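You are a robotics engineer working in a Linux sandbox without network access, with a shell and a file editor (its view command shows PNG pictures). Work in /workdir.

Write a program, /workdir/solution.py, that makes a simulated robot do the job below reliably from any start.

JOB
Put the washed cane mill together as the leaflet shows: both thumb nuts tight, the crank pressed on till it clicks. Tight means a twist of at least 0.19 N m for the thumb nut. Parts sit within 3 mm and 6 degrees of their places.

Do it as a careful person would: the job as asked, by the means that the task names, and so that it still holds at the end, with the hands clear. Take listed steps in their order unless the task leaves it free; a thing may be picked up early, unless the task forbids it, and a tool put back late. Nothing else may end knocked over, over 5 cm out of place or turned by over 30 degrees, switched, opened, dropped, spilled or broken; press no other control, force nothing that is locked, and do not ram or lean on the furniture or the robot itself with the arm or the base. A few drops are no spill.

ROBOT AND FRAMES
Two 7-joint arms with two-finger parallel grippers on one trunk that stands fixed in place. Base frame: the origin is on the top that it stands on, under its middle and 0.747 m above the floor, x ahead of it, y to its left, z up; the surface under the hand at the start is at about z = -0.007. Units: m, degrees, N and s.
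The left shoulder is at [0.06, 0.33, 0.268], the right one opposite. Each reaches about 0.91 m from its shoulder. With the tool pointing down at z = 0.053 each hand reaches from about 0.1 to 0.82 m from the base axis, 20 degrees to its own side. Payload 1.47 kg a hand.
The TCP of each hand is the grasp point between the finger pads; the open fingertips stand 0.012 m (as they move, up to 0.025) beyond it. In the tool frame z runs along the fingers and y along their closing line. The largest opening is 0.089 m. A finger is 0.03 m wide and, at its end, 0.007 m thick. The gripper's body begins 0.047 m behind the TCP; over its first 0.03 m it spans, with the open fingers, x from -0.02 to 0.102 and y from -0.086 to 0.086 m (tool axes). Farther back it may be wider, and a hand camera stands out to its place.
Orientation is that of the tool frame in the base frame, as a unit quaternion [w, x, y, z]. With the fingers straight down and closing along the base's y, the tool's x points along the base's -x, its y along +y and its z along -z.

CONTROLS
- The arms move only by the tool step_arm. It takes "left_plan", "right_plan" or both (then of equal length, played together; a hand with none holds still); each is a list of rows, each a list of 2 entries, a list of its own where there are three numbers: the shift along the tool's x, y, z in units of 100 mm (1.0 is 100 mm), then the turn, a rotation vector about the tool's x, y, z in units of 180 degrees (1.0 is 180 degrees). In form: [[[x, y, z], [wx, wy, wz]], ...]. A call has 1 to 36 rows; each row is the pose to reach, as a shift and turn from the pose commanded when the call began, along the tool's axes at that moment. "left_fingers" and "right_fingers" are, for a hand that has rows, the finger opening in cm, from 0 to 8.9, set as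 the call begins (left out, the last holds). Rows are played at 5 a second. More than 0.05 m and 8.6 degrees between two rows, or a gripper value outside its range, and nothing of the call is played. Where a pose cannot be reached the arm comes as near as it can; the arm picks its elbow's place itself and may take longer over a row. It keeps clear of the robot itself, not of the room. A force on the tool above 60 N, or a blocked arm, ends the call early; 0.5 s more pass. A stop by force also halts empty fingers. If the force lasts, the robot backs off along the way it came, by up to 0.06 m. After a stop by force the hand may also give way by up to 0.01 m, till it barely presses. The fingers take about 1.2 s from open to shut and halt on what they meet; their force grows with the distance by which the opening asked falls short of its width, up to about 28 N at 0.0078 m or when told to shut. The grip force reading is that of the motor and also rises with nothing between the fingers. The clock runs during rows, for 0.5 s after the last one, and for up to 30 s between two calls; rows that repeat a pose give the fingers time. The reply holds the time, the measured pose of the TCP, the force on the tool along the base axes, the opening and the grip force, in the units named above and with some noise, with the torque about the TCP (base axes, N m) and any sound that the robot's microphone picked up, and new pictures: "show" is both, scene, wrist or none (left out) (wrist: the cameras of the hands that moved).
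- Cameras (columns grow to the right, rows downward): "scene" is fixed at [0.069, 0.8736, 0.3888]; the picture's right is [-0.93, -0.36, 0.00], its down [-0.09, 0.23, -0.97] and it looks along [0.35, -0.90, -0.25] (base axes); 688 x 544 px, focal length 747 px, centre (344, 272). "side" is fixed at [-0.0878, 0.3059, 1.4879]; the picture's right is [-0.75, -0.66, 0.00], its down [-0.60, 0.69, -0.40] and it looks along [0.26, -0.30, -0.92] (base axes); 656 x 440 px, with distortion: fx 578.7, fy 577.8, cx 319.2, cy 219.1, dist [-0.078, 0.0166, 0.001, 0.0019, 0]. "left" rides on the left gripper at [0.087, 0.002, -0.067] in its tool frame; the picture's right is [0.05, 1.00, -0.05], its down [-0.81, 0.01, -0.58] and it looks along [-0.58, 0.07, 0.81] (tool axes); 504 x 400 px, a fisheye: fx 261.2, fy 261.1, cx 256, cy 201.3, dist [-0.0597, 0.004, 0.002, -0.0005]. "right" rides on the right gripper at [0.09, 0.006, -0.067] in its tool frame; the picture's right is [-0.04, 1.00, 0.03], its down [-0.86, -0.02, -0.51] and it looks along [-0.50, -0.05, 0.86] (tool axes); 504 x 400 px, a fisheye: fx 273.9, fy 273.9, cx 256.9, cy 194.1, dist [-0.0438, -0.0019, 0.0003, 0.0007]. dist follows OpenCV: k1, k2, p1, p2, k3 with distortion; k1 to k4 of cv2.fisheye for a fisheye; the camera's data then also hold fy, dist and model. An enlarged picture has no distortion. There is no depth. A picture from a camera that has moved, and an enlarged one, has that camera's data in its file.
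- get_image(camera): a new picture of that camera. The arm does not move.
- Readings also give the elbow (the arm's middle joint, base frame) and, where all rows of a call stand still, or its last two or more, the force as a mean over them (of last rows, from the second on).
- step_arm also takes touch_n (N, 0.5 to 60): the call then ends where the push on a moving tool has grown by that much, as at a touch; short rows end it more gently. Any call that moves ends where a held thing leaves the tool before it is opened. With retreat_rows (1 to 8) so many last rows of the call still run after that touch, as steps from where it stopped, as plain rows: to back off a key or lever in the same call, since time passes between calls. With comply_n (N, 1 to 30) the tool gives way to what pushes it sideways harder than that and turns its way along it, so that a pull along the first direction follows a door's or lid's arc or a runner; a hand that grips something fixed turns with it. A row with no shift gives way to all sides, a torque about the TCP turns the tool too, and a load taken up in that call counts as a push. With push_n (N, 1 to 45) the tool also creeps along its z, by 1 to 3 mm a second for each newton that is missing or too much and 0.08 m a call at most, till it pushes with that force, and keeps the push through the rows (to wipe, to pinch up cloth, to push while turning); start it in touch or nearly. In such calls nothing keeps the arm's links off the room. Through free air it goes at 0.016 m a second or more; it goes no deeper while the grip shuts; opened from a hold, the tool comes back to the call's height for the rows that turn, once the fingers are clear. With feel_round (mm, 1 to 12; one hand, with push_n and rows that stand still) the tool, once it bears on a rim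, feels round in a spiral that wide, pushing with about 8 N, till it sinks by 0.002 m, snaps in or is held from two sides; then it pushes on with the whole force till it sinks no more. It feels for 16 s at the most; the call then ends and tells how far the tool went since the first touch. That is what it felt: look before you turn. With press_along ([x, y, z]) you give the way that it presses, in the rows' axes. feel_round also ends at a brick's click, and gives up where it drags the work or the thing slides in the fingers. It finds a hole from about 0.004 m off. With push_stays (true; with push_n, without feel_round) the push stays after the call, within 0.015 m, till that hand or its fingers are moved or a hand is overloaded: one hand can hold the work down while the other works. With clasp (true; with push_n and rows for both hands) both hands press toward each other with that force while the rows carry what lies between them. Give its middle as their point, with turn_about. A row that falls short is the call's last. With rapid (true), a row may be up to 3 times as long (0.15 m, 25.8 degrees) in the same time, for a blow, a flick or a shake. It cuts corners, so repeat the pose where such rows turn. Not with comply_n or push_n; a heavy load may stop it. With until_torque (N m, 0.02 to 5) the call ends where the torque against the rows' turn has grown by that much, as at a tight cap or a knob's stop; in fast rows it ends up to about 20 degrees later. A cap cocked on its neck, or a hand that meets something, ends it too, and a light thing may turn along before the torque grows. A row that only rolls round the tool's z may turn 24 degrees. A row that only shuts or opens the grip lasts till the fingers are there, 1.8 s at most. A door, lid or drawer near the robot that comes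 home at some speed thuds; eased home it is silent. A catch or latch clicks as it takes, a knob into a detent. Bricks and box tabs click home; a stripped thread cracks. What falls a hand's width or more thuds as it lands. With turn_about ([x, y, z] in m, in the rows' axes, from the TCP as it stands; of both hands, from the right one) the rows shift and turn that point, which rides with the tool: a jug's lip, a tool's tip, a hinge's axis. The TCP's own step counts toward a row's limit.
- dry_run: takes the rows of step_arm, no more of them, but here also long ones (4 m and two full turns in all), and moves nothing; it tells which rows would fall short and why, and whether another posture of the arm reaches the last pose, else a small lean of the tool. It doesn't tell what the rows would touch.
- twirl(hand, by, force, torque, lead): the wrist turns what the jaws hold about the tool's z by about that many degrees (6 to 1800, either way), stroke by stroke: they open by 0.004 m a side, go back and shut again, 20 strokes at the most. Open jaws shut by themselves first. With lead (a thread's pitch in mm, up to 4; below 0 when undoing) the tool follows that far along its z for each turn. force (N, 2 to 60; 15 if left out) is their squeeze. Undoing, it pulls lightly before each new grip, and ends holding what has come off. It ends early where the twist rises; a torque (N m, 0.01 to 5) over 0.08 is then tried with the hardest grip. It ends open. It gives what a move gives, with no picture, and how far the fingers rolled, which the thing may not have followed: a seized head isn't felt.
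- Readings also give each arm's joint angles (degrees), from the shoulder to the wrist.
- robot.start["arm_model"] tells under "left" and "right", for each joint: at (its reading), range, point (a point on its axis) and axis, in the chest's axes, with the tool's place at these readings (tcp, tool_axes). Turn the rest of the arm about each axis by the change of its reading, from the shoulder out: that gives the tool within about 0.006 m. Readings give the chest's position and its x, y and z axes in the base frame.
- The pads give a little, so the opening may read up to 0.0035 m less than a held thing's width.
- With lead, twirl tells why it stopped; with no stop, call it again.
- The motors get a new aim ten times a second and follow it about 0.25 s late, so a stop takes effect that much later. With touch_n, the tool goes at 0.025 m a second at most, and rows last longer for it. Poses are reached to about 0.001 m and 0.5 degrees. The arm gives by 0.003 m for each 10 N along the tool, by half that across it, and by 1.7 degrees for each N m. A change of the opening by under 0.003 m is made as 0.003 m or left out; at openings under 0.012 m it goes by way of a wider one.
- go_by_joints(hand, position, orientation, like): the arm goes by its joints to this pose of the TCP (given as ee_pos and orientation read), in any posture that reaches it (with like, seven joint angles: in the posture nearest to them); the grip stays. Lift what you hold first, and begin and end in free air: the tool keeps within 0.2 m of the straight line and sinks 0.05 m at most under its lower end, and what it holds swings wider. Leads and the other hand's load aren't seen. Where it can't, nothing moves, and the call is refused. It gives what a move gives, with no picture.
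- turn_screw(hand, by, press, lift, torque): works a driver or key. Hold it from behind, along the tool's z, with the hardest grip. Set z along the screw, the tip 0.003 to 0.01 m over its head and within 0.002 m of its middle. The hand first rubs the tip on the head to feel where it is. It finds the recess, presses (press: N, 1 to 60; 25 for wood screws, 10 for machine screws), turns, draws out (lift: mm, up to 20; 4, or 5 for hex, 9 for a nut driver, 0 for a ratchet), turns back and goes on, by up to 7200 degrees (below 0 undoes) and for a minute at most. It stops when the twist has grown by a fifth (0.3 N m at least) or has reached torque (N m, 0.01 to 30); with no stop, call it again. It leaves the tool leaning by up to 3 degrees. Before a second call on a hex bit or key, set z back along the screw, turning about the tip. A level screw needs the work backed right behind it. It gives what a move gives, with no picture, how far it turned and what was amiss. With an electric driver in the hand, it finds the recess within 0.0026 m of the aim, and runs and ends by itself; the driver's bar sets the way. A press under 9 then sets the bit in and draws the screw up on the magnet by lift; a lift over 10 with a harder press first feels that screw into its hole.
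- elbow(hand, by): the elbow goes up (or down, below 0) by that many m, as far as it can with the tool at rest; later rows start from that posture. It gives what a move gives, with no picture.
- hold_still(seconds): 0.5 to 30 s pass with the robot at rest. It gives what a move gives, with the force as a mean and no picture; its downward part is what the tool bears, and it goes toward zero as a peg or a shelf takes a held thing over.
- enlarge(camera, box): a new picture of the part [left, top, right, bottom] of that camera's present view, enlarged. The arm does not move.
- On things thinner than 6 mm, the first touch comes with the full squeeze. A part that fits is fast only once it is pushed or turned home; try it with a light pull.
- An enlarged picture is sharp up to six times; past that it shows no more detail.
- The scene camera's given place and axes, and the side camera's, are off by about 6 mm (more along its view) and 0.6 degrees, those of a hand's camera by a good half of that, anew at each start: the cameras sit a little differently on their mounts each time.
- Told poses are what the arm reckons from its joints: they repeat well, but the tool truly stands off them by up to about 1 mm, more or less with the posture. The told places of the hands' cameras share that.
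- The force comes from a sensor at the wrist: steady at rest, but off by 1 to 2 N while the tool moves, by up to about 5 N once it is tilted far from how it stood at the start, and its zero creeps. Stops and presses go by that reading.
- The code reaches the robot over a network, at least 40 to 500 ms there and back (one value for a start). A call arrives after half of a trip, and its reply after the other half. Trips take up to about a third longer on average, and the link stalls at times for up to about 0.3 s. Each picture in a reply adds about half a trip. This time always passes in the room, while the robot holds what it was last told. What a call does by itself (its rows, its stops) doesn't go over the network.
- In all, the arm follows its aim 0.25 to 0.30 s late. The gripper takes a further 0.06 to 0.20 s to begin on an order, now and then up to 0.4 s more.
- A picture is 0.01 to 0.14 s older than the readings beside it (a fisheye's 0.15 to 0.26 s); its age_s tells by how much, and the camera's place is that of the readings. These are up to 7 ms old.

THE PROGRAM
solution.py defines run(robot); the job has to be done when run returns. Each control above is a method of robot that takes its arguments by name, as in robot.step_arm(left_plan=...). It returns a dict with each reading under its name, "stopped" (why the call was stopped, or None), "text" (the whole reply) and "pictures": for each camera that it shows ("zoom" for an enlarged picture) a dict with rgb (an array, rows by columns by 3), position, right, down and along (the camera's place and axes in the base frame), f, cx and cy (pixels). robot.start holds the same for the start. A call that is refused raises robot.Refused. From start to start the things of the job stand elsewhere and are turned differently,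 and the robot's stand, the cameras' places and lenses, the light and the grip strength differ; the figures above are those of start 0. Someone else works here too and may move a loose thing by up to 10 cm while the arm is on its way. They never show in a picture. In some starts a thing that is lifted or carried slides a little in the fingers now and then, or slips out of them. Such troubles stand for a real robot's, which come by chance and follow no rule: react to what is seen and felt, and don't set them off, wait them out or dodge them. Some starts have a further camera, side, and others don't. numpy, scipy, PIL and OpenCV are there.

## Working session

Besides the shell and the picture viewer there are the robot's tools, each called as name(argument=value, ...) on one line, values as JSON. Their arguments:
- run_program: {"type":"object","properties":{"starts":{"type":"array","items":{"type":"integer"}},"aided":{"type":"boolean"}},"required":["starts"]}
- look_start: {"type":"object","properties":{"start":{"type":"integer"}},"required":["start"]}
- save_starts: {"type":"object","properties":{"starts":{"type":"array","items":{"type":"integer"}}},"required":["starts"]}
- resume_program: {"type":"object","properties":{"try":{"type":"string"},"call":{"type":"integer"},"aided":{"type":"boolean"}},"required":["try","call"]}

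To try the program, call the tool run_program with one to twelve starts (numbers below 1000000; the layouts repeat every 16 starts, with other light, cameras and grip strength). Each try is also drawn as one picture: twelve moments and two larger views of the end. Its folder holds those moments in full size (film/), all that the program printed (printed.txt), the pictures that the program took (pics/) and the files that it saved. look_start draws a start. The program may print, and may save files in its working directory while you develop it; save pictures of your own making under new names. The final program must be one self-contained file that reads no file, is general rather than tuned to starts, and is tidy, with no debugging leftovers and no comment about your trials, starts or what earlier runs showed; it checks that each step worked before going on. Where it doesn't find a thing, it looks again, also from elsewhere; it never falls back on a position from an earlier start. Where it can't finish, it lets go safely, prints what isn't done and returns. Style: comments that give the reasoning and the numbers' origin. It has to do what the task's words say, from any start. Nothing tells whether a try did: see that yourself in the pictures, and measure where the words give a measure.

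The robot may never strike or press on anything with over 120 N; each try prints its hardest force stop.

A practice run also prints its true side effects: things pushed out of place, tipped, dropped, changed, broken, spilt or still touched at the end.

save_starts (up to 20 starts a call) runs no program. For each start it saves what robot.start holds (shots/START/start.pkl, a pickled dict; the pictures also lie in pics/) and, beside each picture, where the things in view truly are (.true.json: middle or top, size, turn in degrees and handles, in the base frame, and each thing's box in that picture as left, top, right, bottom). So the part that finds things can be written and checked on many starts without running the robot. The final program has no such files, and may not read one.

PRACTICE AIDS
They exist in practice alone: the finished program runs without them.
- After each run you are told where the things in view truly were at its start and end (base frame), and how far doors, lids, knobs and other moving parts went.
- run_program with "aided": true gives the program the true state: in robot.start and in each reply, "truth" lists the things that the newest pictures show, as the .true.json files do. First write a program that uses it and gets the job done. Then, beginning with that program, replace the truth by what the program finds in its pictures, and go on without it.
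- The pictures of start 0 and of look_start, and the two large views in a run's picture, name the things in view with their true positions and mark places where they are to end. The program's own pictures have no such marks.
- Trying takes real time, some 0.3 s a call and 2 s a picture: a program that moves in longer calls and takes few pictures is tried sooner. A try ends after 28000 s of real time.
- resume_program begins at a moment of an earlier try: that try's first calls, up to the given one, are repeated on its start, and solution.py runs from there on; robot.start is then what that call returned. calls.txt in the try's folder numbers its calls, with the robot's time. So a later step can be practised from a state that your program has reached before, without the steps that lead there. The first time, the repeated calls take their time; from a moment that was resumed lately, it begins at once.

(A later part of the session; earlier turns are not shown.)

View /workdir/v/m0.png

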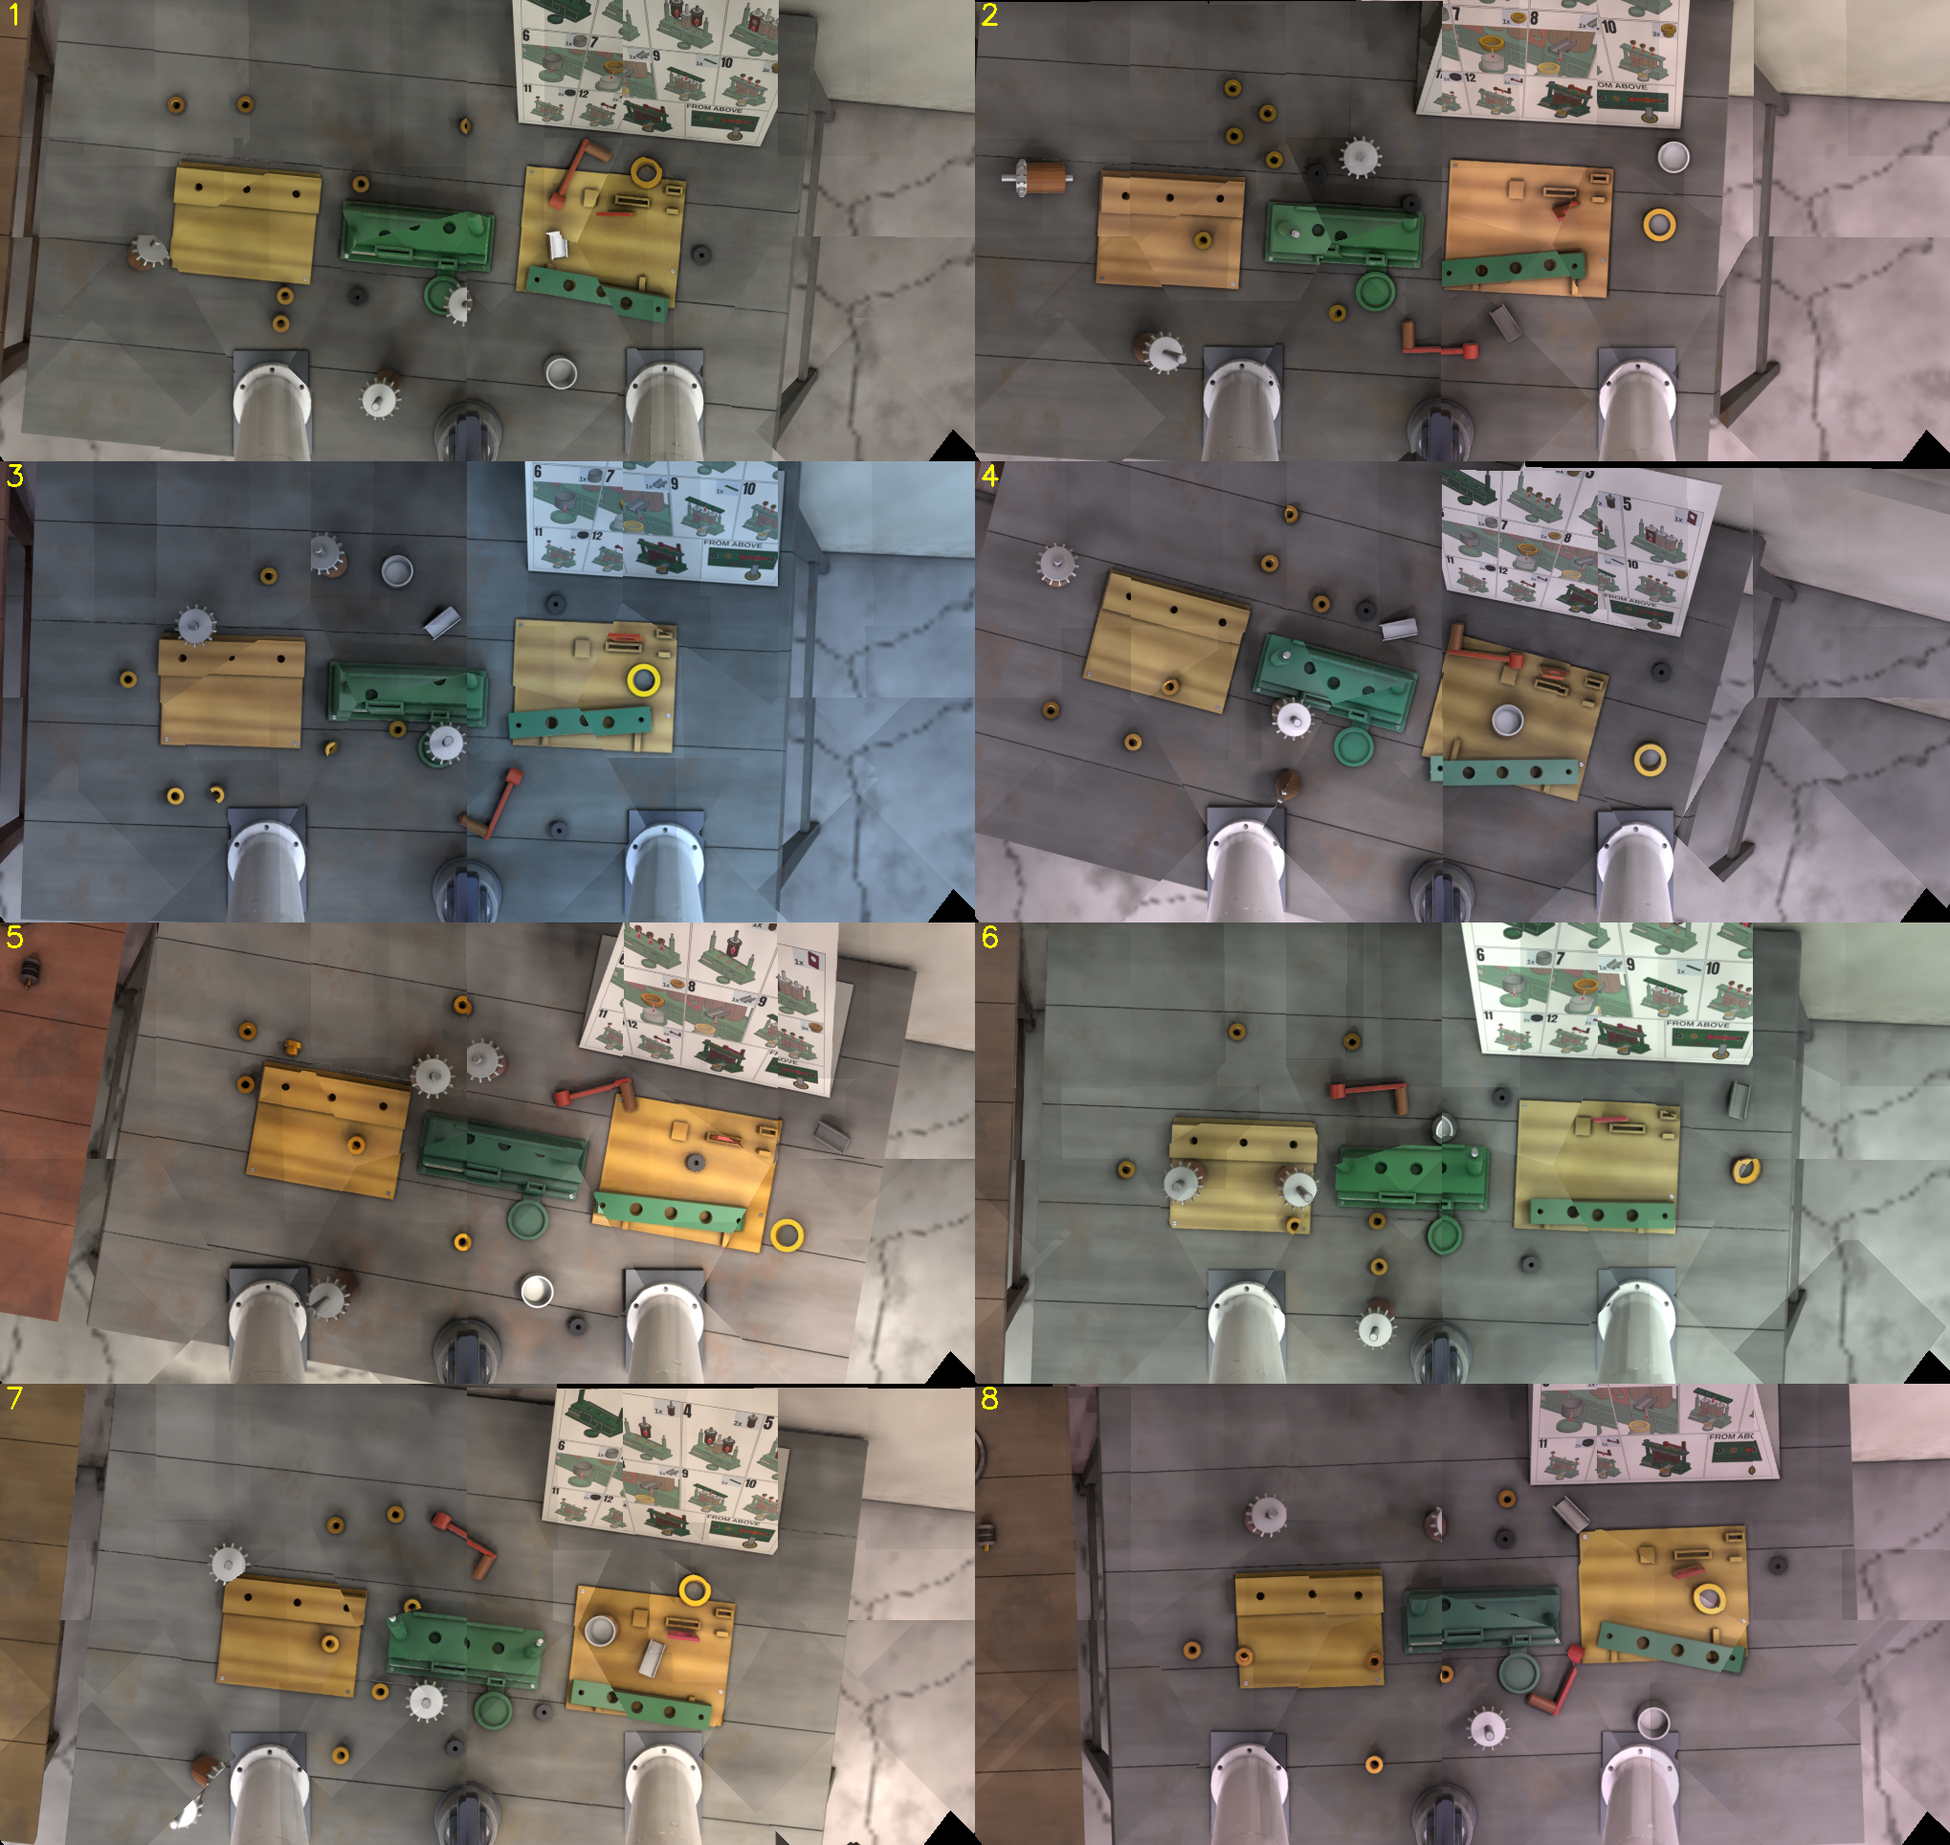

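View /workdir/v/m8.png

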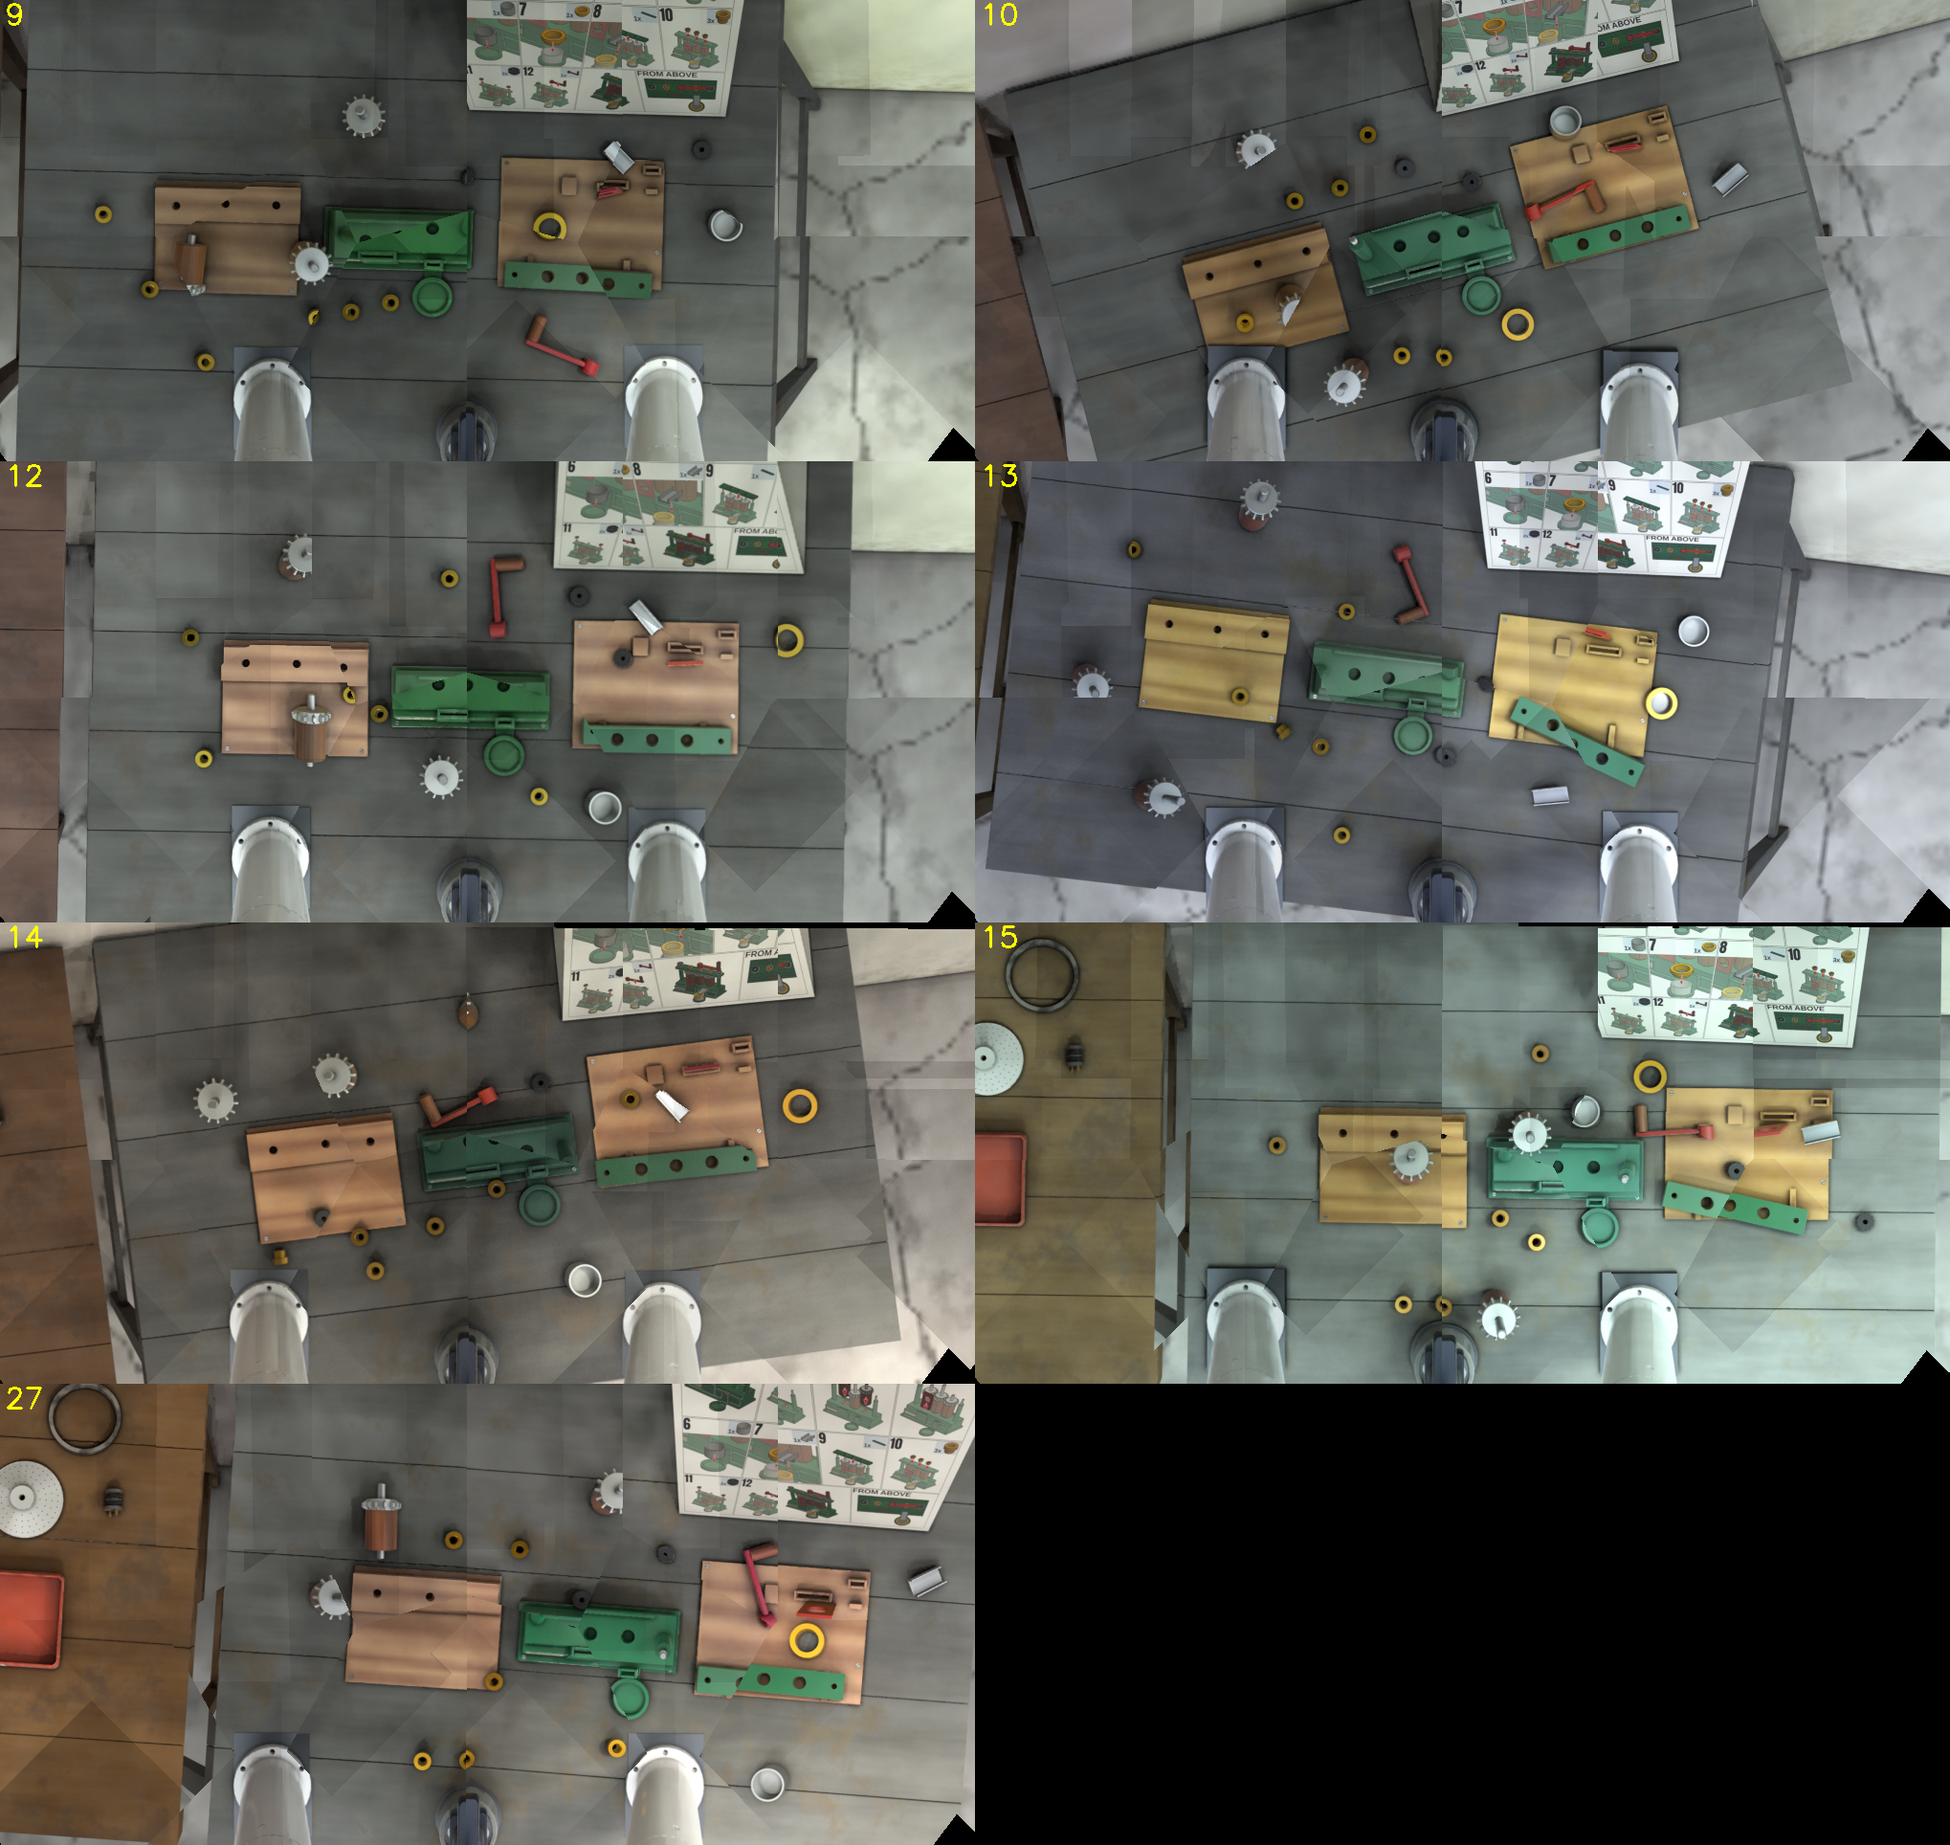

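```bash
cd /workdir
cat > src/a_geom.py <<'EOF'
import itertools

import cv2
import numpy as np
from scipy.optimize import least_squares
from scipy.spatial.transform import Rotation

cv2.setNumThreads(1)

MM = 0.001
X, Y, Z = np.eye(3)


# ----------------------------------------------------------------------------
# Poses: 4 x 4 matrices, metres and degrees
# ----------------------------------------------------------------------------

def norm(v):
    return np.sqrt(np.sum(np.square(v), axis=-1))


def unit(v):
    v = np.asarray(v, float)
    return v / np.maximum(norm(v), 1e-12)[..., None]


def dot(a, b):
    return np.sum(a * b, axis=-1)


def wrap(degrees, period=360.0):
    return (degrees + period / 2) % period - period / 2


def angle(a, b):
    return np.degrees(np.arccos(np.clip(dot(unit(a), unit(b)), -1, 1)))


def bearing(v):
    return np.degrees(np.arctan2(v[..., 1], v[..., 0]))


def pose(R=np.eye(3), p=(0, 0, 0)):
    T = np.eye(4)
    T[:3, :3], T[:3, 3] = R, p
    return T


def shift(v):
    return pose(p=v)


def turn(axis, degrees=None, about=(0, 0, 0)):
    """A turn round an axis through a point; without degrees, the axis's length gives them."""
    vector = np.asarray(axis, float) if degrees is None else unit(axis) * degrees
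    R = cv2.Rodrigues(np.radians(vector))[0]
    return pose(R, about - R @ about)


def turn_vector(T):
    return Rotation.from_matrix(T[..., :3, :3]).as_rotvec(degrees=True)


def swing(a, b, about=(0, 0, 0)):
    """The smallest turn that takes direction a to direction b."""
    return turn(np.cross(a, b) + 1e-12, angle(a, b), about)


def invert(T):
    return np.linalg.inv(T)


def apply(T, points):
    return points @ np.swapaxes(T[..., :3, :3], -1, -2) + (T[..., None, :3, 3] if T.ndim > 2 else T[:3, 3])


def blend(A, B, share):
    R = turn(turn_vector(B @ invert(A)) * share) @ A
    return pose(R[:3, :3], A[:3, 3] + share * (B[:3, 3] - A[:3, 3]))


EOF
cat > src/b_solids.py <<'EOF'
# ----------------------------------------------------------------------------
# Solids. One description serves twice: its signed distance tells what a hand
# would hit and what hides what, and its edges are fitted to the pictures.
# Lengths in this section are millimetres.
# ----------------------------------------------------------------------------

class Box:
    """A block between two corners, or several copies of it spaced evenly round z."""

    def __init__(self, x, y, z, frame=np.eye(4), copies=1, drawn=True):
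        low, high = np.array([x, y, z], float).T
        self.middle, self.half = (low + high) / 2, (high - low) / 2
        self.frame, self.inverse, self.copies, self.drawn = frame, invert(frame), copies, drawn

    def distance(self, points):
        q = apply(self.inverse, points)
        if self.copies > 1:
            r, a = np.hypot(q[:, 0], q[:, 1]), np.radians(wrap(bearing(q), 360 / self.copies))
            q = np.column_stack([r * np.cos(a), r * np.sin(a), q[:, 2]])
        x, y, z = (np.abs(q[:, i] - self.middle[i]) - self.half[i] for i in range(3))
        outside = np.sqrt(np.maximum(x, 0) ** 2 + np.maximum(y, 0) ** 2 + np.maximum(z, 0) ** 2)
        return outside + np.minimum(np.maximum(np.maximum(x, y), z), 0)

    def edges(self, step):
        points, tangents = [], []
        for k, a, b in itertools.product(range(3), (-1, 1), (-1, 1)):
            n = int(round(2 * self.half[k] / step - 0.4))
            for t in (np.arange(n) + 1) / (n + 1) * 2 - 1:
                points.append(self.middle + self.half * np.roll([t, a, b], k))
                tangents.append(np.eye(3)[k])
        frames = [self.frame @ turn(Z, 360 * i / self.copies) for i in range(self.copies)]
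        points, tangents = np.reshape(points, (-1, 3)), np.reshape(tangents, (-1, 3))
        return (np.vstack([apply(F, points) for F in frames]),
                np.vstack([tangents @ F[:3, :3].T for F in frames]))

    def outline(self, eye, step):
        return np.zeros((0, 3)), np.zeros((0, 3))


class Lathe:
    """A turned solid; its section is a list of (radius, height), counterclockwise."""

    CELL = 0.15

    def __init__(self, section, frame=np.eye(4), drawn=True):
        self.section = np.array(section, float)
        self.frame, self.inverse, self.drawn = frame, invert(frame), drawn
        self.sides = [(a, b) for a, b in zip(self.section, np.roll(self.section, -1, 0)) if a[0] + b[0] > 0]
        self.low, self.high = np.array([0, self.section[:, 1].min() - 2]), self.section.max(0) + 2
        self.table = None

    def tabulate(self):
        r, z = np.meshgrid(*(np.arange(lo, hi + self.CELL, self.CELL, dtype=np.float32)
                             for lo, hi in zip(self.low, self.high)), indexing="ij")
        nearest, inside = np.full(r.shape, 1e3, np.float32), np.zeros(r.shape, bool)
        for (r0, z0), (r1, z1) in self.sides:
            dr, dz = r1 - r0, z1 - z0
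            t = np.clip(((r - r0) * dr + (z - z0) * dz) / (dr * dr + dz * dz), 0, 1)
            nearest = np.minimum(nearest, np.hypot(r - r0 - t * dr, z - z0 - t * dz))
            if dz:
                inside ^= ((z0 > z) != (z1 > z)) & (r < r0 + (z - z0) * dr / dz)
        self.table = np.where(inside, -nearest, nearest).astype(np.float32)

    def distance(self, points):
        if self.table is None:
            self.tabulate()
        q = apply(self.inverse, points)
        r, z = np.sqrt(q[:, 0] ** 2 + q[:, 1] ** 2), q[:, 2]
        rc, zc = np.minimum(r, self.high[0]), np.clip(z, self.low[1], self.high[1])
        near = self.table[(rc / self.CELL + 0.5).astype(int), ((zc - self.low[1]) / self.CELL + 0.5).astype(int)]
        beyond = np.sqrt((r - rc) ** 2 + (z - zc) ** 2)
        return np.where(beyond > 0, np.maximum(np.sqrt(near ** 2 + beyond ** 2), beyond + 2), near)

    def placed(self, r, z, azimuth, tangent):
        points = np.column_stack([r * np.cos(azimuth), r * np.sin(azimuth), z + 0 * azimuth])
        return apply(self.frame, points), np.column_stack(tangent) @ self.frame[:3, :3].T

    def edges(self, step):
        rings = []
        for r, z in self.section[self.section[:, 0] > 0]:
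            a = np.linspace(0, 2 * np.pi, max(16, int(2 * np.pi * r / step)), endpoint=False)
            rings.append(self.placed(r, z, a, (-np.sin(a), np.cos(a), 0 * a)))
        return [np.vstack(part) for part in zip(*rings)]

    def outline(self, eye, step):
        """The lines along which the outer faces turn away from the eye."""
        e = apply(self.inverse, eye)
        lines = [(np.zeros((0, 3)), np.zeros((0, 3)))]
        for a, b in self.sides:
            n = int(norm(b - a) / step)
            dr, dz = unit(b - a)
            if n and dz > 0.3:
                r, z = (a + ((np.arange(n) + 1) / (n + 1))[:, None] * (b - a)).T
                cosine = (r + dr / dz * (e[2] - z)) / max(np.hypot(e[0], e[1]), 1e-6)
                ok = np.abs(cosine) < 0.95
                for sign in (-1, 1):
                    az = np.arctan2(e[1], e[0]) + sign * np.arccos(cosine[ok])
                    lines.append(self.placed(r[ok], z[ok], az, (dr * np.cos(az), dr * np.sin(az), dz + 0 * az)))
        return [np.vstack(part) for part in zip(*lines)]


def rod(radius, z0, z1, x=0.0, y=0.0, frame=np.eye(4), drawn=True):
    return Lathe([(0, z0), (radius, z0), (radius, z1), (0, z1)], frame @ shift((x, y, 0)), drawn)


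class Bore:
    """A round hole between two heights, cut out of whatever it passes through."""

    def __init__(self, radius, z0, z1, x=0.0, y=0.0, frame=np.eye(4)):
        self.edges = rod(radius, z0, z1, x, y, frame).edges
        self.distance = rod(radius, z0 - 1, z1 + 1, x, y, frame).distance
        self.drawn = True


class Shape:
    """Solids joined together, less their bores; step is the spacing of the edge points."""

    def __init__(self, solids, bores=(), step=2.0):
        self.solids, self.bores, self.step = solids, bores, step
        every = [(s.drawn, *s.edges(step)) for s in (*solids, *bores)]
        self.hull = np.vstack([p for _, p, _ in every])
        self.low, self.high = self.hull.min(0), self.hull.max(0)
        self.middle = (self.low + self.high) / 2
        self.radius = norm(self.hull - self.middle).max()
        drawn = np.concatenate([np.full(len(p), d) for d, p, _ in every]) & (self.distance(self.hull) > -0.2)
        self.points, self.tangents = self.hull[drawn], np.vstack([t for _, _, t in every])[drawn]

    def distance(self, points):
        d = self.solids[0].distance(points)
        for solid in self.solids[1:]:
            d = np.minimum(d, solid.distance(points))
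        for bore in self.bores:
            d = np.maximum(d, -bore.distance(points))
        return d

    def hides(self, points, eye, margin=-0.15):
        """Which points have this shape (grown by margin) between them and the eye."""
        rays = unit(eye - points) + 1e-12
        a, b = (self.low - 1 - margin - points) / rays, (self.high + 1 + margin - points) / rays
        t = np.maximum(np.minimum(a, b).max(1), 0.5)
        end = np.minimum(np.maximum(a, b).min(1), norm(eye - points))
        hidden = np.zeros(len(points), bool)
        live = np.flatnonzero(t < end)
        for i in range(40):
            if not len(live):
                break
            d = self.distance(points[live] + t[live, None] * rays[live]) - margin
            hidden[live[d < 0]] = True
            t[live] += np.maximum(d, 0.5 + 0.12 * i)
            live = live[(d >= 0) & (t[live] < end[live])]
        return hidden

    def seen_edges(self, eye):
        lines = [(self.points, self.tangents)] + [s.outline(eye, self.step) for s in self.solids if s.drawn]
        points, tangents = (np.vstack(part) for part in zip(*lines))
        seen = ~self.hides(points, eye)
        return points[seen], tangents[seen]


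class Body:
    """A shape standing somewhere; size is this kit's size against the nominal drawing."""

    def __init__(self, shape, T, size=1.0):
        self.shape, self.T, self.size = shape, T, size

    def world(self, points):
        return apply(self.T, np.asarray(points, float) * (self.size * MM))

    def local(self, points):
        return (points - self.T[:3, 3]) @ self.T[:3, :3] / (self.size * MM)

    @property
    def middle(self):
        return self.world(self.shape.middle)

    @property
    def radius(self):
        return self.shape.radius * self.size * MM

    def distance(self, points, within=0.06):
        """Signed distance in metres; beyond `within`, that of the bounding box will do."""
        q = self.local(points)
        d = norm(np.maximum(np.maximum(self.shape.low - q, q - self.shape.high), 0))
        near = d * (self.size * MM) < within
        if near.any():
            d[near] = self.shape.distance(q[near])
        return d * (self.size * MM)

    def hides(self, points, eye, margin=1.0):
        return self.shape.hides(self.local(points), self.local(eye), margin)


EOF
cat > probe2.py <<'EOF'
UPPER, FORE, FORE_SKEW, WRIST_OUT, WRIST_BACK = 0.2977, 0.3512, np.radians(12.75), 0.076, 0.247
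def posture(S,T):
    z=T[...,:3,2]; F=T[...,:3,3]-WRIST_BACK*z; W=F
    for i in range(12):
        d=W-S; out=unit(d*[1,1,0]); L=norm(d); Lc=np.clip(L,0.06,UPPER+FORE-1e-4)
        el=np.arcsin(d[...,2]/L)
        up=el+np.arccos((UPPER**2+Lc**2-FORE**2)/(2*UPPER*Lc)); fo=el-np.arccos((FORE**2+Lc**2-UPPER**2)/(2*FORE*Lc))-FORE_SKEW
        a=out*np.cos(fo)[...,None]+Z*np.sin(fo)[...,None]; n=np.cross(out,Z)
        u0=unit(np.cross(n,z))
        u=unit(a-dot(a,z)[...,None]*z) if i else u0
        W=F-WRIST_OUT*u if i==0 else (W+F-WRIST_OUT*u)/2
    j5=angle(np.cross(z,u),n); j6=angle(a,z); x=T[...,:3,0]
    j7=np.degrees(np.arctan2(dot(np.cross(u,x),z),dot(u,x)))
    return L,j5,j6,j7,np.hypot(d[...,0],d[...,1])
def q2T(o,h):
    q=o[h+'_orientation'];return pose(Rotation.from_quat([q[1],q[2],q[3],q[0]]).as_matrix(),o[h+'_ee_pos'])
OUT=np.diag([1.,-1,-1,1])
class Arm:
    def __init__(s,robot,h):
        s.r=robot;s.h=h;s.o=robot.start;s.S=np.array([0.06,0.33 if h=='left' else -0.33,0.268])
        s.c=c=robot.start['pictures'][h]; s.mount=invert(s.T)@pose(np.array([c['right'],c['down'],c['along']]).T,c['position'])
    @property
    def T(s): return q2T(s.o,s.h)
    def play(s,Ts,**k):
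        for i in range(0,len(Ts),36):
            I=invert(s.T);rows=[[list((I@T)[:3,3]*10),list(turn_vector(I@T)/180)] for T in Ts[i:i+36]]
            s.o=s.r.step_arm(**{s.h+'_plan':rows},**k)
        return s.o
    def split(s,T):
        az=bearing(T[:3,3]-s.S); L=turn(Z,-az)@T; sw=swing(-Z,L[:3,2]); roll=turn_vector(invert(sw@OUT)@L)[2]
        j7=posture(s.S,T)[3]
        return np.r_[T[:3,3],turn_vector(sw),j7+wrap(roll-j7)]
    def go(s,T,**k):
        a,b=s.split(s.T),s.split(T)
        j=s.o[s.h+'_joint angles'][6]*(1 if s.h=='right' else -1); a[6]=j+wrap(a[6]-j)
        def at(t):
            v=a+t*(b-a);return pose((turn(Z,bearing(v[:3]-s.S))@turn(v[3:6])@OUT@turn(Z,v[6]))[:3,:3],v[:3])
        n=1
        while True:
            Ts=[at(i/n) for i in range(n+1)]
            if all(norm(A[:3,3]-B[:3,3])<0.047 and norm(turn_vector(invert(A)@B))<8 for A,B in zip(Ts,Ts[1:])):break
            n+=1
        o=s.play(Ts[1:]+[T,T],**k); e=invert(T)@s.T
        if norm(e[:3,3])>0.002 or o['stopped'] or VERB: print(s.h,np.round(T[:3,3],2),np.round(norm(e[:3,3])*1e3,1),o['stopped'],o[s.h+'_joint angles'],np.round(posture(s.S,T),2))
    def station(s,target,az,tilt,dist,roll=0):
        C=turn(Z,az)@turn(Y,-tilt)@pose(np.array([[0,1,0],[1,0,0],[0,0,-1.]]).T)@turn(Z,roll); C[:3,3]=np.array(target)-C[:3,2]*dist
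        return C@invert(s.mount)
    def ok(s,T):
        L,j5,j6,j7,r=posture(s.S,T); return 0.2<L<0.63 and j5<75 and j6>15 and abs(j7)<165 and r>0.18
    def zoom(s,target,half):
        x=apply(invert(s.T@s.mount),np.array(target))
        pts=np.array([x+[a*half,b*half,0] for a,b in((-1,0),(1,0),(0,1),(0,-1))])
        r=np.hypot(pts[:,0],pts[:,1]);th=np.arctan2(r,pts[:,2]);k=s.c['dist']
        td=th*(1+k[0]*th**2+k[1]*th**4+k[2]*th**6+k[3]*th**8)
        u=s.c['cx']+s.c['f']*td*pts[:,0]/r;v=s.c['cy']+s.c['fy']*td*pts[:,1]/r
        try: return s.r.enlarge(camera=s.h,box=[max(0,int(u.min())),max(0,int(v.min())),min(504,int(u.max()+1)),min(400,int(v.max()+1))])
        except s.r.Refused as e: print(e)
VERB=False
EOF
cat src/a_geom.py probe2.py > solution.py; cat >> solution.py <<'EOF'
import pickle
def run(robot):
    global VERB
    l,r=Arm(robot,'left'),Arm(robot,'right'); data=[]
    def z(a,name,t,h):
        o=a.zoom(t,h)
        if o: data.append(dict(name=name,hand=a.h,T=q2T(o,a.h),other=q2T(o,'left' if a.h=='right' else 'right'),w=o[a.h+'_gripper_width'],wo=o[('left' if a.h=='right' else 'right')+'_gripper_width'],pic=o['pictures']['zoom']))
    PL=shift([0.3,0.55,0.4])@turn(Z,40)@OUT; PR=shift([0.25,-0.6,0.4])@turn(Z,-50)@OUT
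    M=shift([0.335,-0.135,-0.007])@turn(Z,-98)
    l.go(PL); r.go(PR)
    for a in (l,r):
        for w in (8.9,5,2.7,0):
            a.play([a.T]*7,**{a.h+'_fingers':w})
            for sg in(-1,1): z(a,'finger',apply(a.T,np.array([0,sg*(w/200+0.005),0.0])),0.03)
        a.play([a.T]*7,**{a.h+'_fingers':8.9})
        VERB=a is l
        for az,tilt in ((170,0),(90,0),(-90,0),(-100,45),(-140,40),(180,35),(140,40),(90,55),(50,50),(20,35),(-20,35),(-50,55),(-75,65)):
            T=a.station(apply(M,np.array([0,0,0.06])),az,tilt,0.36)
            if not a.ok(T) or T[2,3]<0.2: continue
            a.go(T)
            z(a,'millall',apply(M,np.array([0,-.02,0.06])),0.16)
            for p in ([0,0,.05],[-.08,0,.05],[.08,0,.05],[.04,-.07,.02],[-.11,0,.15],[.11,0,.15]): z(a,'mill',apply(M,np.array(p)),0.05)
            z(a,'short',[0.48,-0.138,0.051],0.07)
            if a is r:
                z(a,'crank',[0.435,-0.27,0.005],0.085)
        VERB=False
        a.go(shift([0,0,0.42-a.T[2,3]])@a.T); a.go(PL if a is l else PR)
    # hand geometry
    for yaw in (0,90):
        l.go(shift([0.4,0.2,0.3])@turn(Z,yaw)@OUT)
        T=r.station([0.4,0.2,0.38],90,88,0.5); r.go(T)
        z(r,'hand',[0.4,0.2,0.45],0.2)
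        for w in (8.9,2.7):
            l.play([l.T]*7,left_fingers=w); z(r,'hand',[0.4,0.2,0.36],0.11)
    l.go(PL,left_fingers=8.9)
    pickle.dump(data,open('data.pkl','wb'))
    for rad,tilt in ((0.25,0),(0.18,0),(0.12,0),(0.12,25),(0.75,0)):
        T=shift([0.06,0.33,0])@turn(Z,40)@shift([rad,0,0.02])@turn(Y,tilt)@OUT; I=invert(l.T)
        o=robot.dry_run(left_plan=[[list((I@A)[:3,3]*10),list(turn_vector(I@A)/180)] for A in (T@shift([0,0,-0.1]),T)])
        print(rad,tilt,np.round(posture(l.S,T),2),o)
EOF
```

```text
(no output)
```

run_program(starts=[0])

```text
start 0: the program crashed; ended at 14 s after 4 calls; force stops 0; side effects: none; picture: runs/008_start0/film.png
truly, at the start (base frame, m): short-axle roller middle [0.48, -0.138, 0.051], turned -14.0 degrees; long-axle roller middle [0.346, 0.36, 0.063], turned -150.0 degrees; short-axle roller middle [0.139, -0.002, 0.051], turned -66.0 degrees; flanged bush middle [0.22, -0.025, 0.003], turned -8.0 degrees; flanged bush middle [0.244, -0.084, 0.003], turned -116.0 degrees; flanged bush middle [0.543, -0.065, 0.003], turned 47.0 degrees; flanged bush middle [0.424, -0.05, 0.003], turned -96.0 degrees; flanged bush middle [0.48, 0.319, 0.003], turned 169.0 degrees; flanged bush middle [0.585, 0.104, 0.003], turned 61.0 degrees; mill top plate middle [0.201, -0.431, 0.014], turned -91.0 degrees; feed plate middle [0.333, -0.521, 0.035], turned -94.0 degrees; juice chute middle [0.407, -0.664, 0.002], turned -176.0 degrees; tasting cup middle [0.444, -0.415, 0.008], turned -5.0 degrees; juice strainer middle [0.276, -0.66, 0.002], turned -48.0 degrees; thumb nut middle [0.351, -0.389, 0.006], turned -127.0 degrees; thumb nut middle [0.429, -0.552, 0.001], turned -20.0 degrees
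truly, at the end (base frame, m): short-axle roller middle [0.48, -0.138, 0.051], turned -14.0 degrees; long-axle roller middle [0.346, 0.36, 0.063], turned -150.0 degrees; short-axle roller middle [0.139, -0.002, 0.051], turned -66.0 degrees; flanged bush middle [0.22, -0.025, 0.003], turned -8.0 degrees; flanged bush middle [0.244, -0.084, 0.003], turned -116.0 degrees; flanged bush middle [0.543, -0.065, 0.003], turned 47.0 degrees; flanged bush middle [0.424, -0.05, 0.003], turned -96.0 degrees; flanged bush middle [0.48, 0.319, 0.003], turned 169.0 degrees; flanged bush middle [0.585, 0.104, 0.003], turned 61.0 degrees; mill top plate middle [0.201, -0.431, 0.014], turned -91.0 degrees; feed plate middle [0.333, -0.521, 0.035], turned -94.0 degrees; juice chute middle [0.407, -0.664, 0.002], turned -176.0 degrees; tasting cup middle [0.444, -0.415, 0.008], turned -5.0 degrees; juice strainer middle [0.276, -0.66, 0.002], turned -48.0 degrees; thumb nut middle [0.351, -0.389, 0.006], turned -127.0 degrees; thumb nut middle [0.429, -0.552, 0.001], turned -20.0 degrees
Traceback (most recent call last):
  File "solution.py", line 153, in run
    for sg in(-1,1): z(a,'finger',apply(a.T,np.array([0,sg*(w/200+0.005),0.0])),0.03)
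                     ~^^^^^^^^^^^^^^^^^^^^^^^^^^^^^^^^^^^^^^^^^^^^^^^^^^^^^^^^^^^^^^^
  File "solution.py", line 146, in z
    if o: data.append(dict(name=name,hand=a.h,T=q2T(o,a.h),other=q2T(o,'left' if a.h=='right' else 'right'),w=o[a.h+'_gripper_width'],wo=o[('left' if a.h=='right' else 'right')+'_gripper_width'],pic=o['pictures']['zoom']))
                                                ~~~^^^^^^^
  File "solution.py", line 97, in q2T
    q=o[h+'_orientation'];return pose(Rotation.from_quat([q[1],q[2],q[3],q[0]]).as_matrix(),o[h+'_ee_pos'])
      ~^^^^^^^^^^^^^^^^^^
KeyError: 'left_orientation'
```

```bash
cd /workdir; sed -i "s/T=q2T(o,a.h),other=q2T(o,/T=a.T,other=q2T(a.o,/; s/w=o\[a.h+'_gripper_width'\],wo=o\[/w=a.o[a.h+'_gripper_width'],wo=a.o[/" solution.py; sed -i "s/np.round(posture(l.S,T),2),o)/np.round(posture(l.S,T),2),{k:v for k,v in o.items() if k!='truth'})/" solution.py
```

```text
(no output)
```

run_program(starts=[0], aided=true)

```text
start 0: the program ran to its end; ended at 158 s after 244 calls; force stops 0; side effects: none; picture: runs/009_start0/film.png
truly, at the start (base frame, m): short-axle roller middle [0.48, -0.138, 0.051], turned -14.0 degrees; long-axle roller middle [0.346, 0.36, 0.063], turned -150.0 degrees; short-axle roller middle [0.139, -0.002, 0.051], turned -66.0 degrees; flanged bush middle [0.22, -0.025, 0.003], turned -8.0 degrees; flanged bush middle [0.244, -0.084, 0.003], turned -116.0 degrees; flanged bush middle [0.543, -0.065, 0.003], turned 47.0 degrees; flanged bush middle [0.424, -0.05, 0.003], turned -96.0 degrees; flanged bush middle [0.48, 0.319, 0.003], turned 169.0 degrees; flanged bush middle [0.585, 0.104, 0.003], turned 61.0 degrees; mill top plate middle [0.201, -0.431, 0.014], turned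 -91.0 degrees; feed plate middle [0.333, -0.521, 0.035], turned -94.0 degrees; juice chute middle [0.407, -0.664, 0.002], turned -176.0 degrees; tasting cup middle [0.444, -0.415, 0.008], turned -5.0 degrees; juice strainer middle [0.276, -0.66, 0.002], turned -48.0 degrees; thumb nut middle [0.351, -0.389, 0.006], turned -127.0 degrees; thumb nut middle [0.429, -0.552, 0.001], turned -20.0 degrees
truly, at the end (base frame, m): short-axle roller middle [0.48, -0.138, 0.051], turned -14.0 degrees; long-axle roller middle [0.346, 0.36, 0.063], turned -150.0 degrees; short-axle roller middle [0.139, -0.002, 0.051], turned -66.0 degrees; flanged bush middle [0.22, -0.025, 0.003], turned -8.0 degrees; flanged bush middle [0.244, -0.084, 0.003], turned -116.0 degrees; flanged bush middle [0.543, -0.065, 0.003], turned 47.0 degrees; flanged bush middle [0.424, -0.05, 0.003], turned -96.0 degrees; flanged bush middle [0.48, 0.319, 0.003], turned 169.0 degrees; flanged bush middle [0.585, 0.104, 0.003], turned 61.0 degrees; mill top plate middle [0.201, -0.431, 0.014], turned -91.0 degrees; feed plate middle [0.333, -0.521, 0.035], turned -94.0 degrees; juice chute middle [0.407, -0.664, 0.002], turned -176.0 degrees; tasting cup middle [0.444, -0.415, 0.008], turned -5.0 degrees; juice strainer middle [0.276, -0.66, 0.002], turned -48.0 degrees; thumb nut middle [0.351, -0.389, 0.006], turned -127.0 degrees; thumb nut middle [0.429, -0.552, 0.001], turned -20.0 degrees
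[51.4, 55.5, 66.2, 53.2, -59.6, 105.2, -36.5] [ 0.62 12.93 89.9  52.99  0.58]
left [ 0.23 -0.19  0.28] 53.9 None [30.7, 50.5, 79.9, 75.0, -55.1, 97.4, -44.2] [ 0.52  0.44 70.49 90.91  0.45]
left [ 0.22 -0.1   0.28] 132.8 None [30.5, 50.4, 80.0, 75.2, -55.1, 97.4, -44.1] [  0.46   2.36  68.99 134.79   0.38]
left [0.21 0.   0.23] 241.8 None [30.5, 50.4, 80.0, 75.2, -55.1, 97.4, -44.1] [  0.26   4.64  41.15 162.96   0.2 ]
left [ 0.23 -0.23  0.42] 14.7 None [63.4, 48.7, 66.3, 23.4, -59.6, 122.4, -62.6] [  0.66   8.39 115.96  73.03   0.52]
right [ 0.25 -0.6   0.4 ] 3.0 None [-19.2, -30.7, -24.3, 113.7, -12.4, 94.6, 8.8] [ 0.46  0.   92.69 -4.87  0.25]
0.25 0 [ 0.17  0.   19.05 -0.    0.17] {'stopped': None, 'text': 'every row is in reach', 'every row is in reach': '', 'pictures': {}}
0.18 0 [ 0.1   0.   25.26 -0.    0.1 ] {'stopped': None, 'text': "left hand would fall short: row 1, 2 (row 1: the arm would meet the robot's body; short by 0.008 m and 0.0 degrees; another posture of the arm reaches the last pose)", 'left hand would fall short': "row 1, 2 (row 1: the arm would meet the robot's body; short by 0.008 m and 0.0 degrees; another posture of the arm reaches the last pose)", 'pictures': {}}
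0.12 0 [ 4.000e-02  0.000e+00  5.134e+01 -0.000e+00  4.000e-02] {'stopped': None, 'text': "left hand would fall short: row 1, 2 (row 1: the arm would meet the robot's body; short by 0.059 m and 0.0 degrees; no clear posture reaches the last pose from here; it does with the tool turned by [-15.0, 1.0, 0.0] degrees about the base axes)", 'left hand would fall short': "row 1, 2 (row 1: the arm would meet the robot's body; short by 0.059 m and 0.0 degrees; no clear posture reaches the last pose from here; it does with the tool turned by [-15.0, 1.0, 0.0] degrees about the base axes)", 'pictures': {}}
0.12 25 [ 0.16  0.   47.81 -0.    0.16] {'stopped': None, 'text': 'every row is in reach', 'every row is in reach': '', 'pictures': {}}
0.75 0 [ 0.67  0.   76.24  0.    0.67] {'stopped': None, 'text': 'left hand would fall short: row 1, 2 (row 1: the arm is stretched; short by 0.046 m and 0.0 degrees; no clear posture reaches the last pose from here; it does with the tool turned by [30.0, -3.0, 0.0] degrees about the base axes)', 'left hand would fall short': 'row 1, 2 (row 1: the arm is stretched; short by 0.046 m and 0.0 degrees; no clear posture reaches the last pose from here; it does with the tool turned by [30.0, -3.0, 0.0] degrees about the base axes)', 'pictures': {}}
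```

```bash
cd /workdir; head -8 runs/009_start0/printed.txt; cat > show.py <<'EOF'
import cv2,numpy as np,pickle
def sheet(ims,out='v/a.png',cols=4,labels=None,size=None):
    ims=[np.ascontiguousarray(i) for i in ims]
    if size: ims=[cv2.resize(i,(size,size*i.shape[0]//i.shape[1]),interpolation=cv2.INTER_AREA) for i in ims]
    for k,i in enumerate(ims):
        if labels is not None: cv2.putText(i,str(labels[k]),(3,14),0,0.45,(255,255,0),1,cv2.LINE_AA)
    cols=min(cols,len(ims))
    while len(ims)%cols: ims.append(0*ims[0])
    cv2.imwrite(out,np.vstack([np.hstack(ims[i:i+cols]) for i in range(0,len(ims),cols)])[...,::-1])
EOF
python3 - <<'EOF'
from show import *
D=pickle.load(open('runs/009_start0/data.pkl','rb'))
ids=[i for i,d in enumerate(D) if d['name']=='millall']; print(ids)
sheet([D[i]['pic']['rgb'][::-1,::-1] for i in ids],labels=ids,cols=6,size=300)
# hand with grid in tool frame
ims=[]
for d in D:
    if d['name']!='hand':continue
    c=d['pic'];im=c['rgb'].copy();T=d['other']
    ax=0 if abs(T[:3,0]@c['along'])<0.5 else 1
    def pr(a,z):
        p=np.zeros(3);p[ax]=a;p[2]=z;Dv=T[:3,:3]@p/1000+T[:3,3]-c['position'];w=Dv@c['along']
        return (int(503-c['cx']-c['f']*(Dv@c['right'])/w),int(503-c['cy']-c['f']*(Dv@c['down'])/w))
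    im=np.ascontiguousarray(im[::-1,::-1]); st=50 if c['f']<900 else 25
    for z in range(25 if st==25 else 0,-400,-st):
        cv2.putText(im,str(z),(0,pr(0,z)[1]),0,0.35,(0,0,255),1)
        for a in range(-150,151,st): cv2.circle(im,pr(a,z),1,(255,0,0),-1)
    for a in range(-150,151,st): cv2.putText(im,'xy'[ax]+str(a),(pr(a,0)[0]-10,498),0,0.35,(0,0,255),1)
    ims.append(im)
sheet(ims,'v/b.png',3)
EOF
```

```text
left [ 0.31 -0.12  0.31] 1.4 None [-21.7, -48.5, 75.0, 118.1, 24.1, 53.1, 34.9] [  0.44  38.92  59.57 -79.72   0.38]
left [ 0.34 -0.1   0.31] 0.6 None [11.5, -14.8, 36.6, 127.0, 44.2, 42.7, -69.6] [ 0.4  32.24 37.49 61.89  0.33]
left [0.35 0.02 0.26] 0.7 None [-26.3, -24.3, 59.4, 123.8, 32.4, 71.9, 96.3] [   0.41   10.63   63.64 -114.22    0.34]
left [ 0.44 -0.04  0.27] 0.7 None [-12.5, 25.0, 67.6, 94.1, -18.8, 78.9, 94.8] [  0.53   4.2   76.66 -78.64   0.46]
left [ 0.46 -0.13  0.28] 0.6 None [13.2, 42.0, 62.6, 68.0, -37.7, 92.2, 66.0] [  0.59   2.19  83.47 -47.4    0.53]
left [ 0.23 -0.28  0.24] 1.3 None [51.4, 55.5, 66.2, 53.2, -59.6, 105.2, -36.5] [ 0.62 12.93 89.9  52.99  0.58]
left [ 0.23 -0.19  0.28] 53.9 None [30.7, 50.5, 79.9, 75.0, -55.1, 97.4, -44.2] [ 0.52  0.44 70.49 90.91  0.45]
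left [ 0.22 -0.1   0.28] 132.8 None [30.5, 50.4, 80.0, 75.2, -55.1, 97.4, -44.1] [  0.46   2.36  68.99 134.79   0.38]
[8, 16, 24, 32, 40, 48, 56, 64, 72, 88, 97, 106, 115, 124, 133, 142, 151, 160, 169, 178]
```

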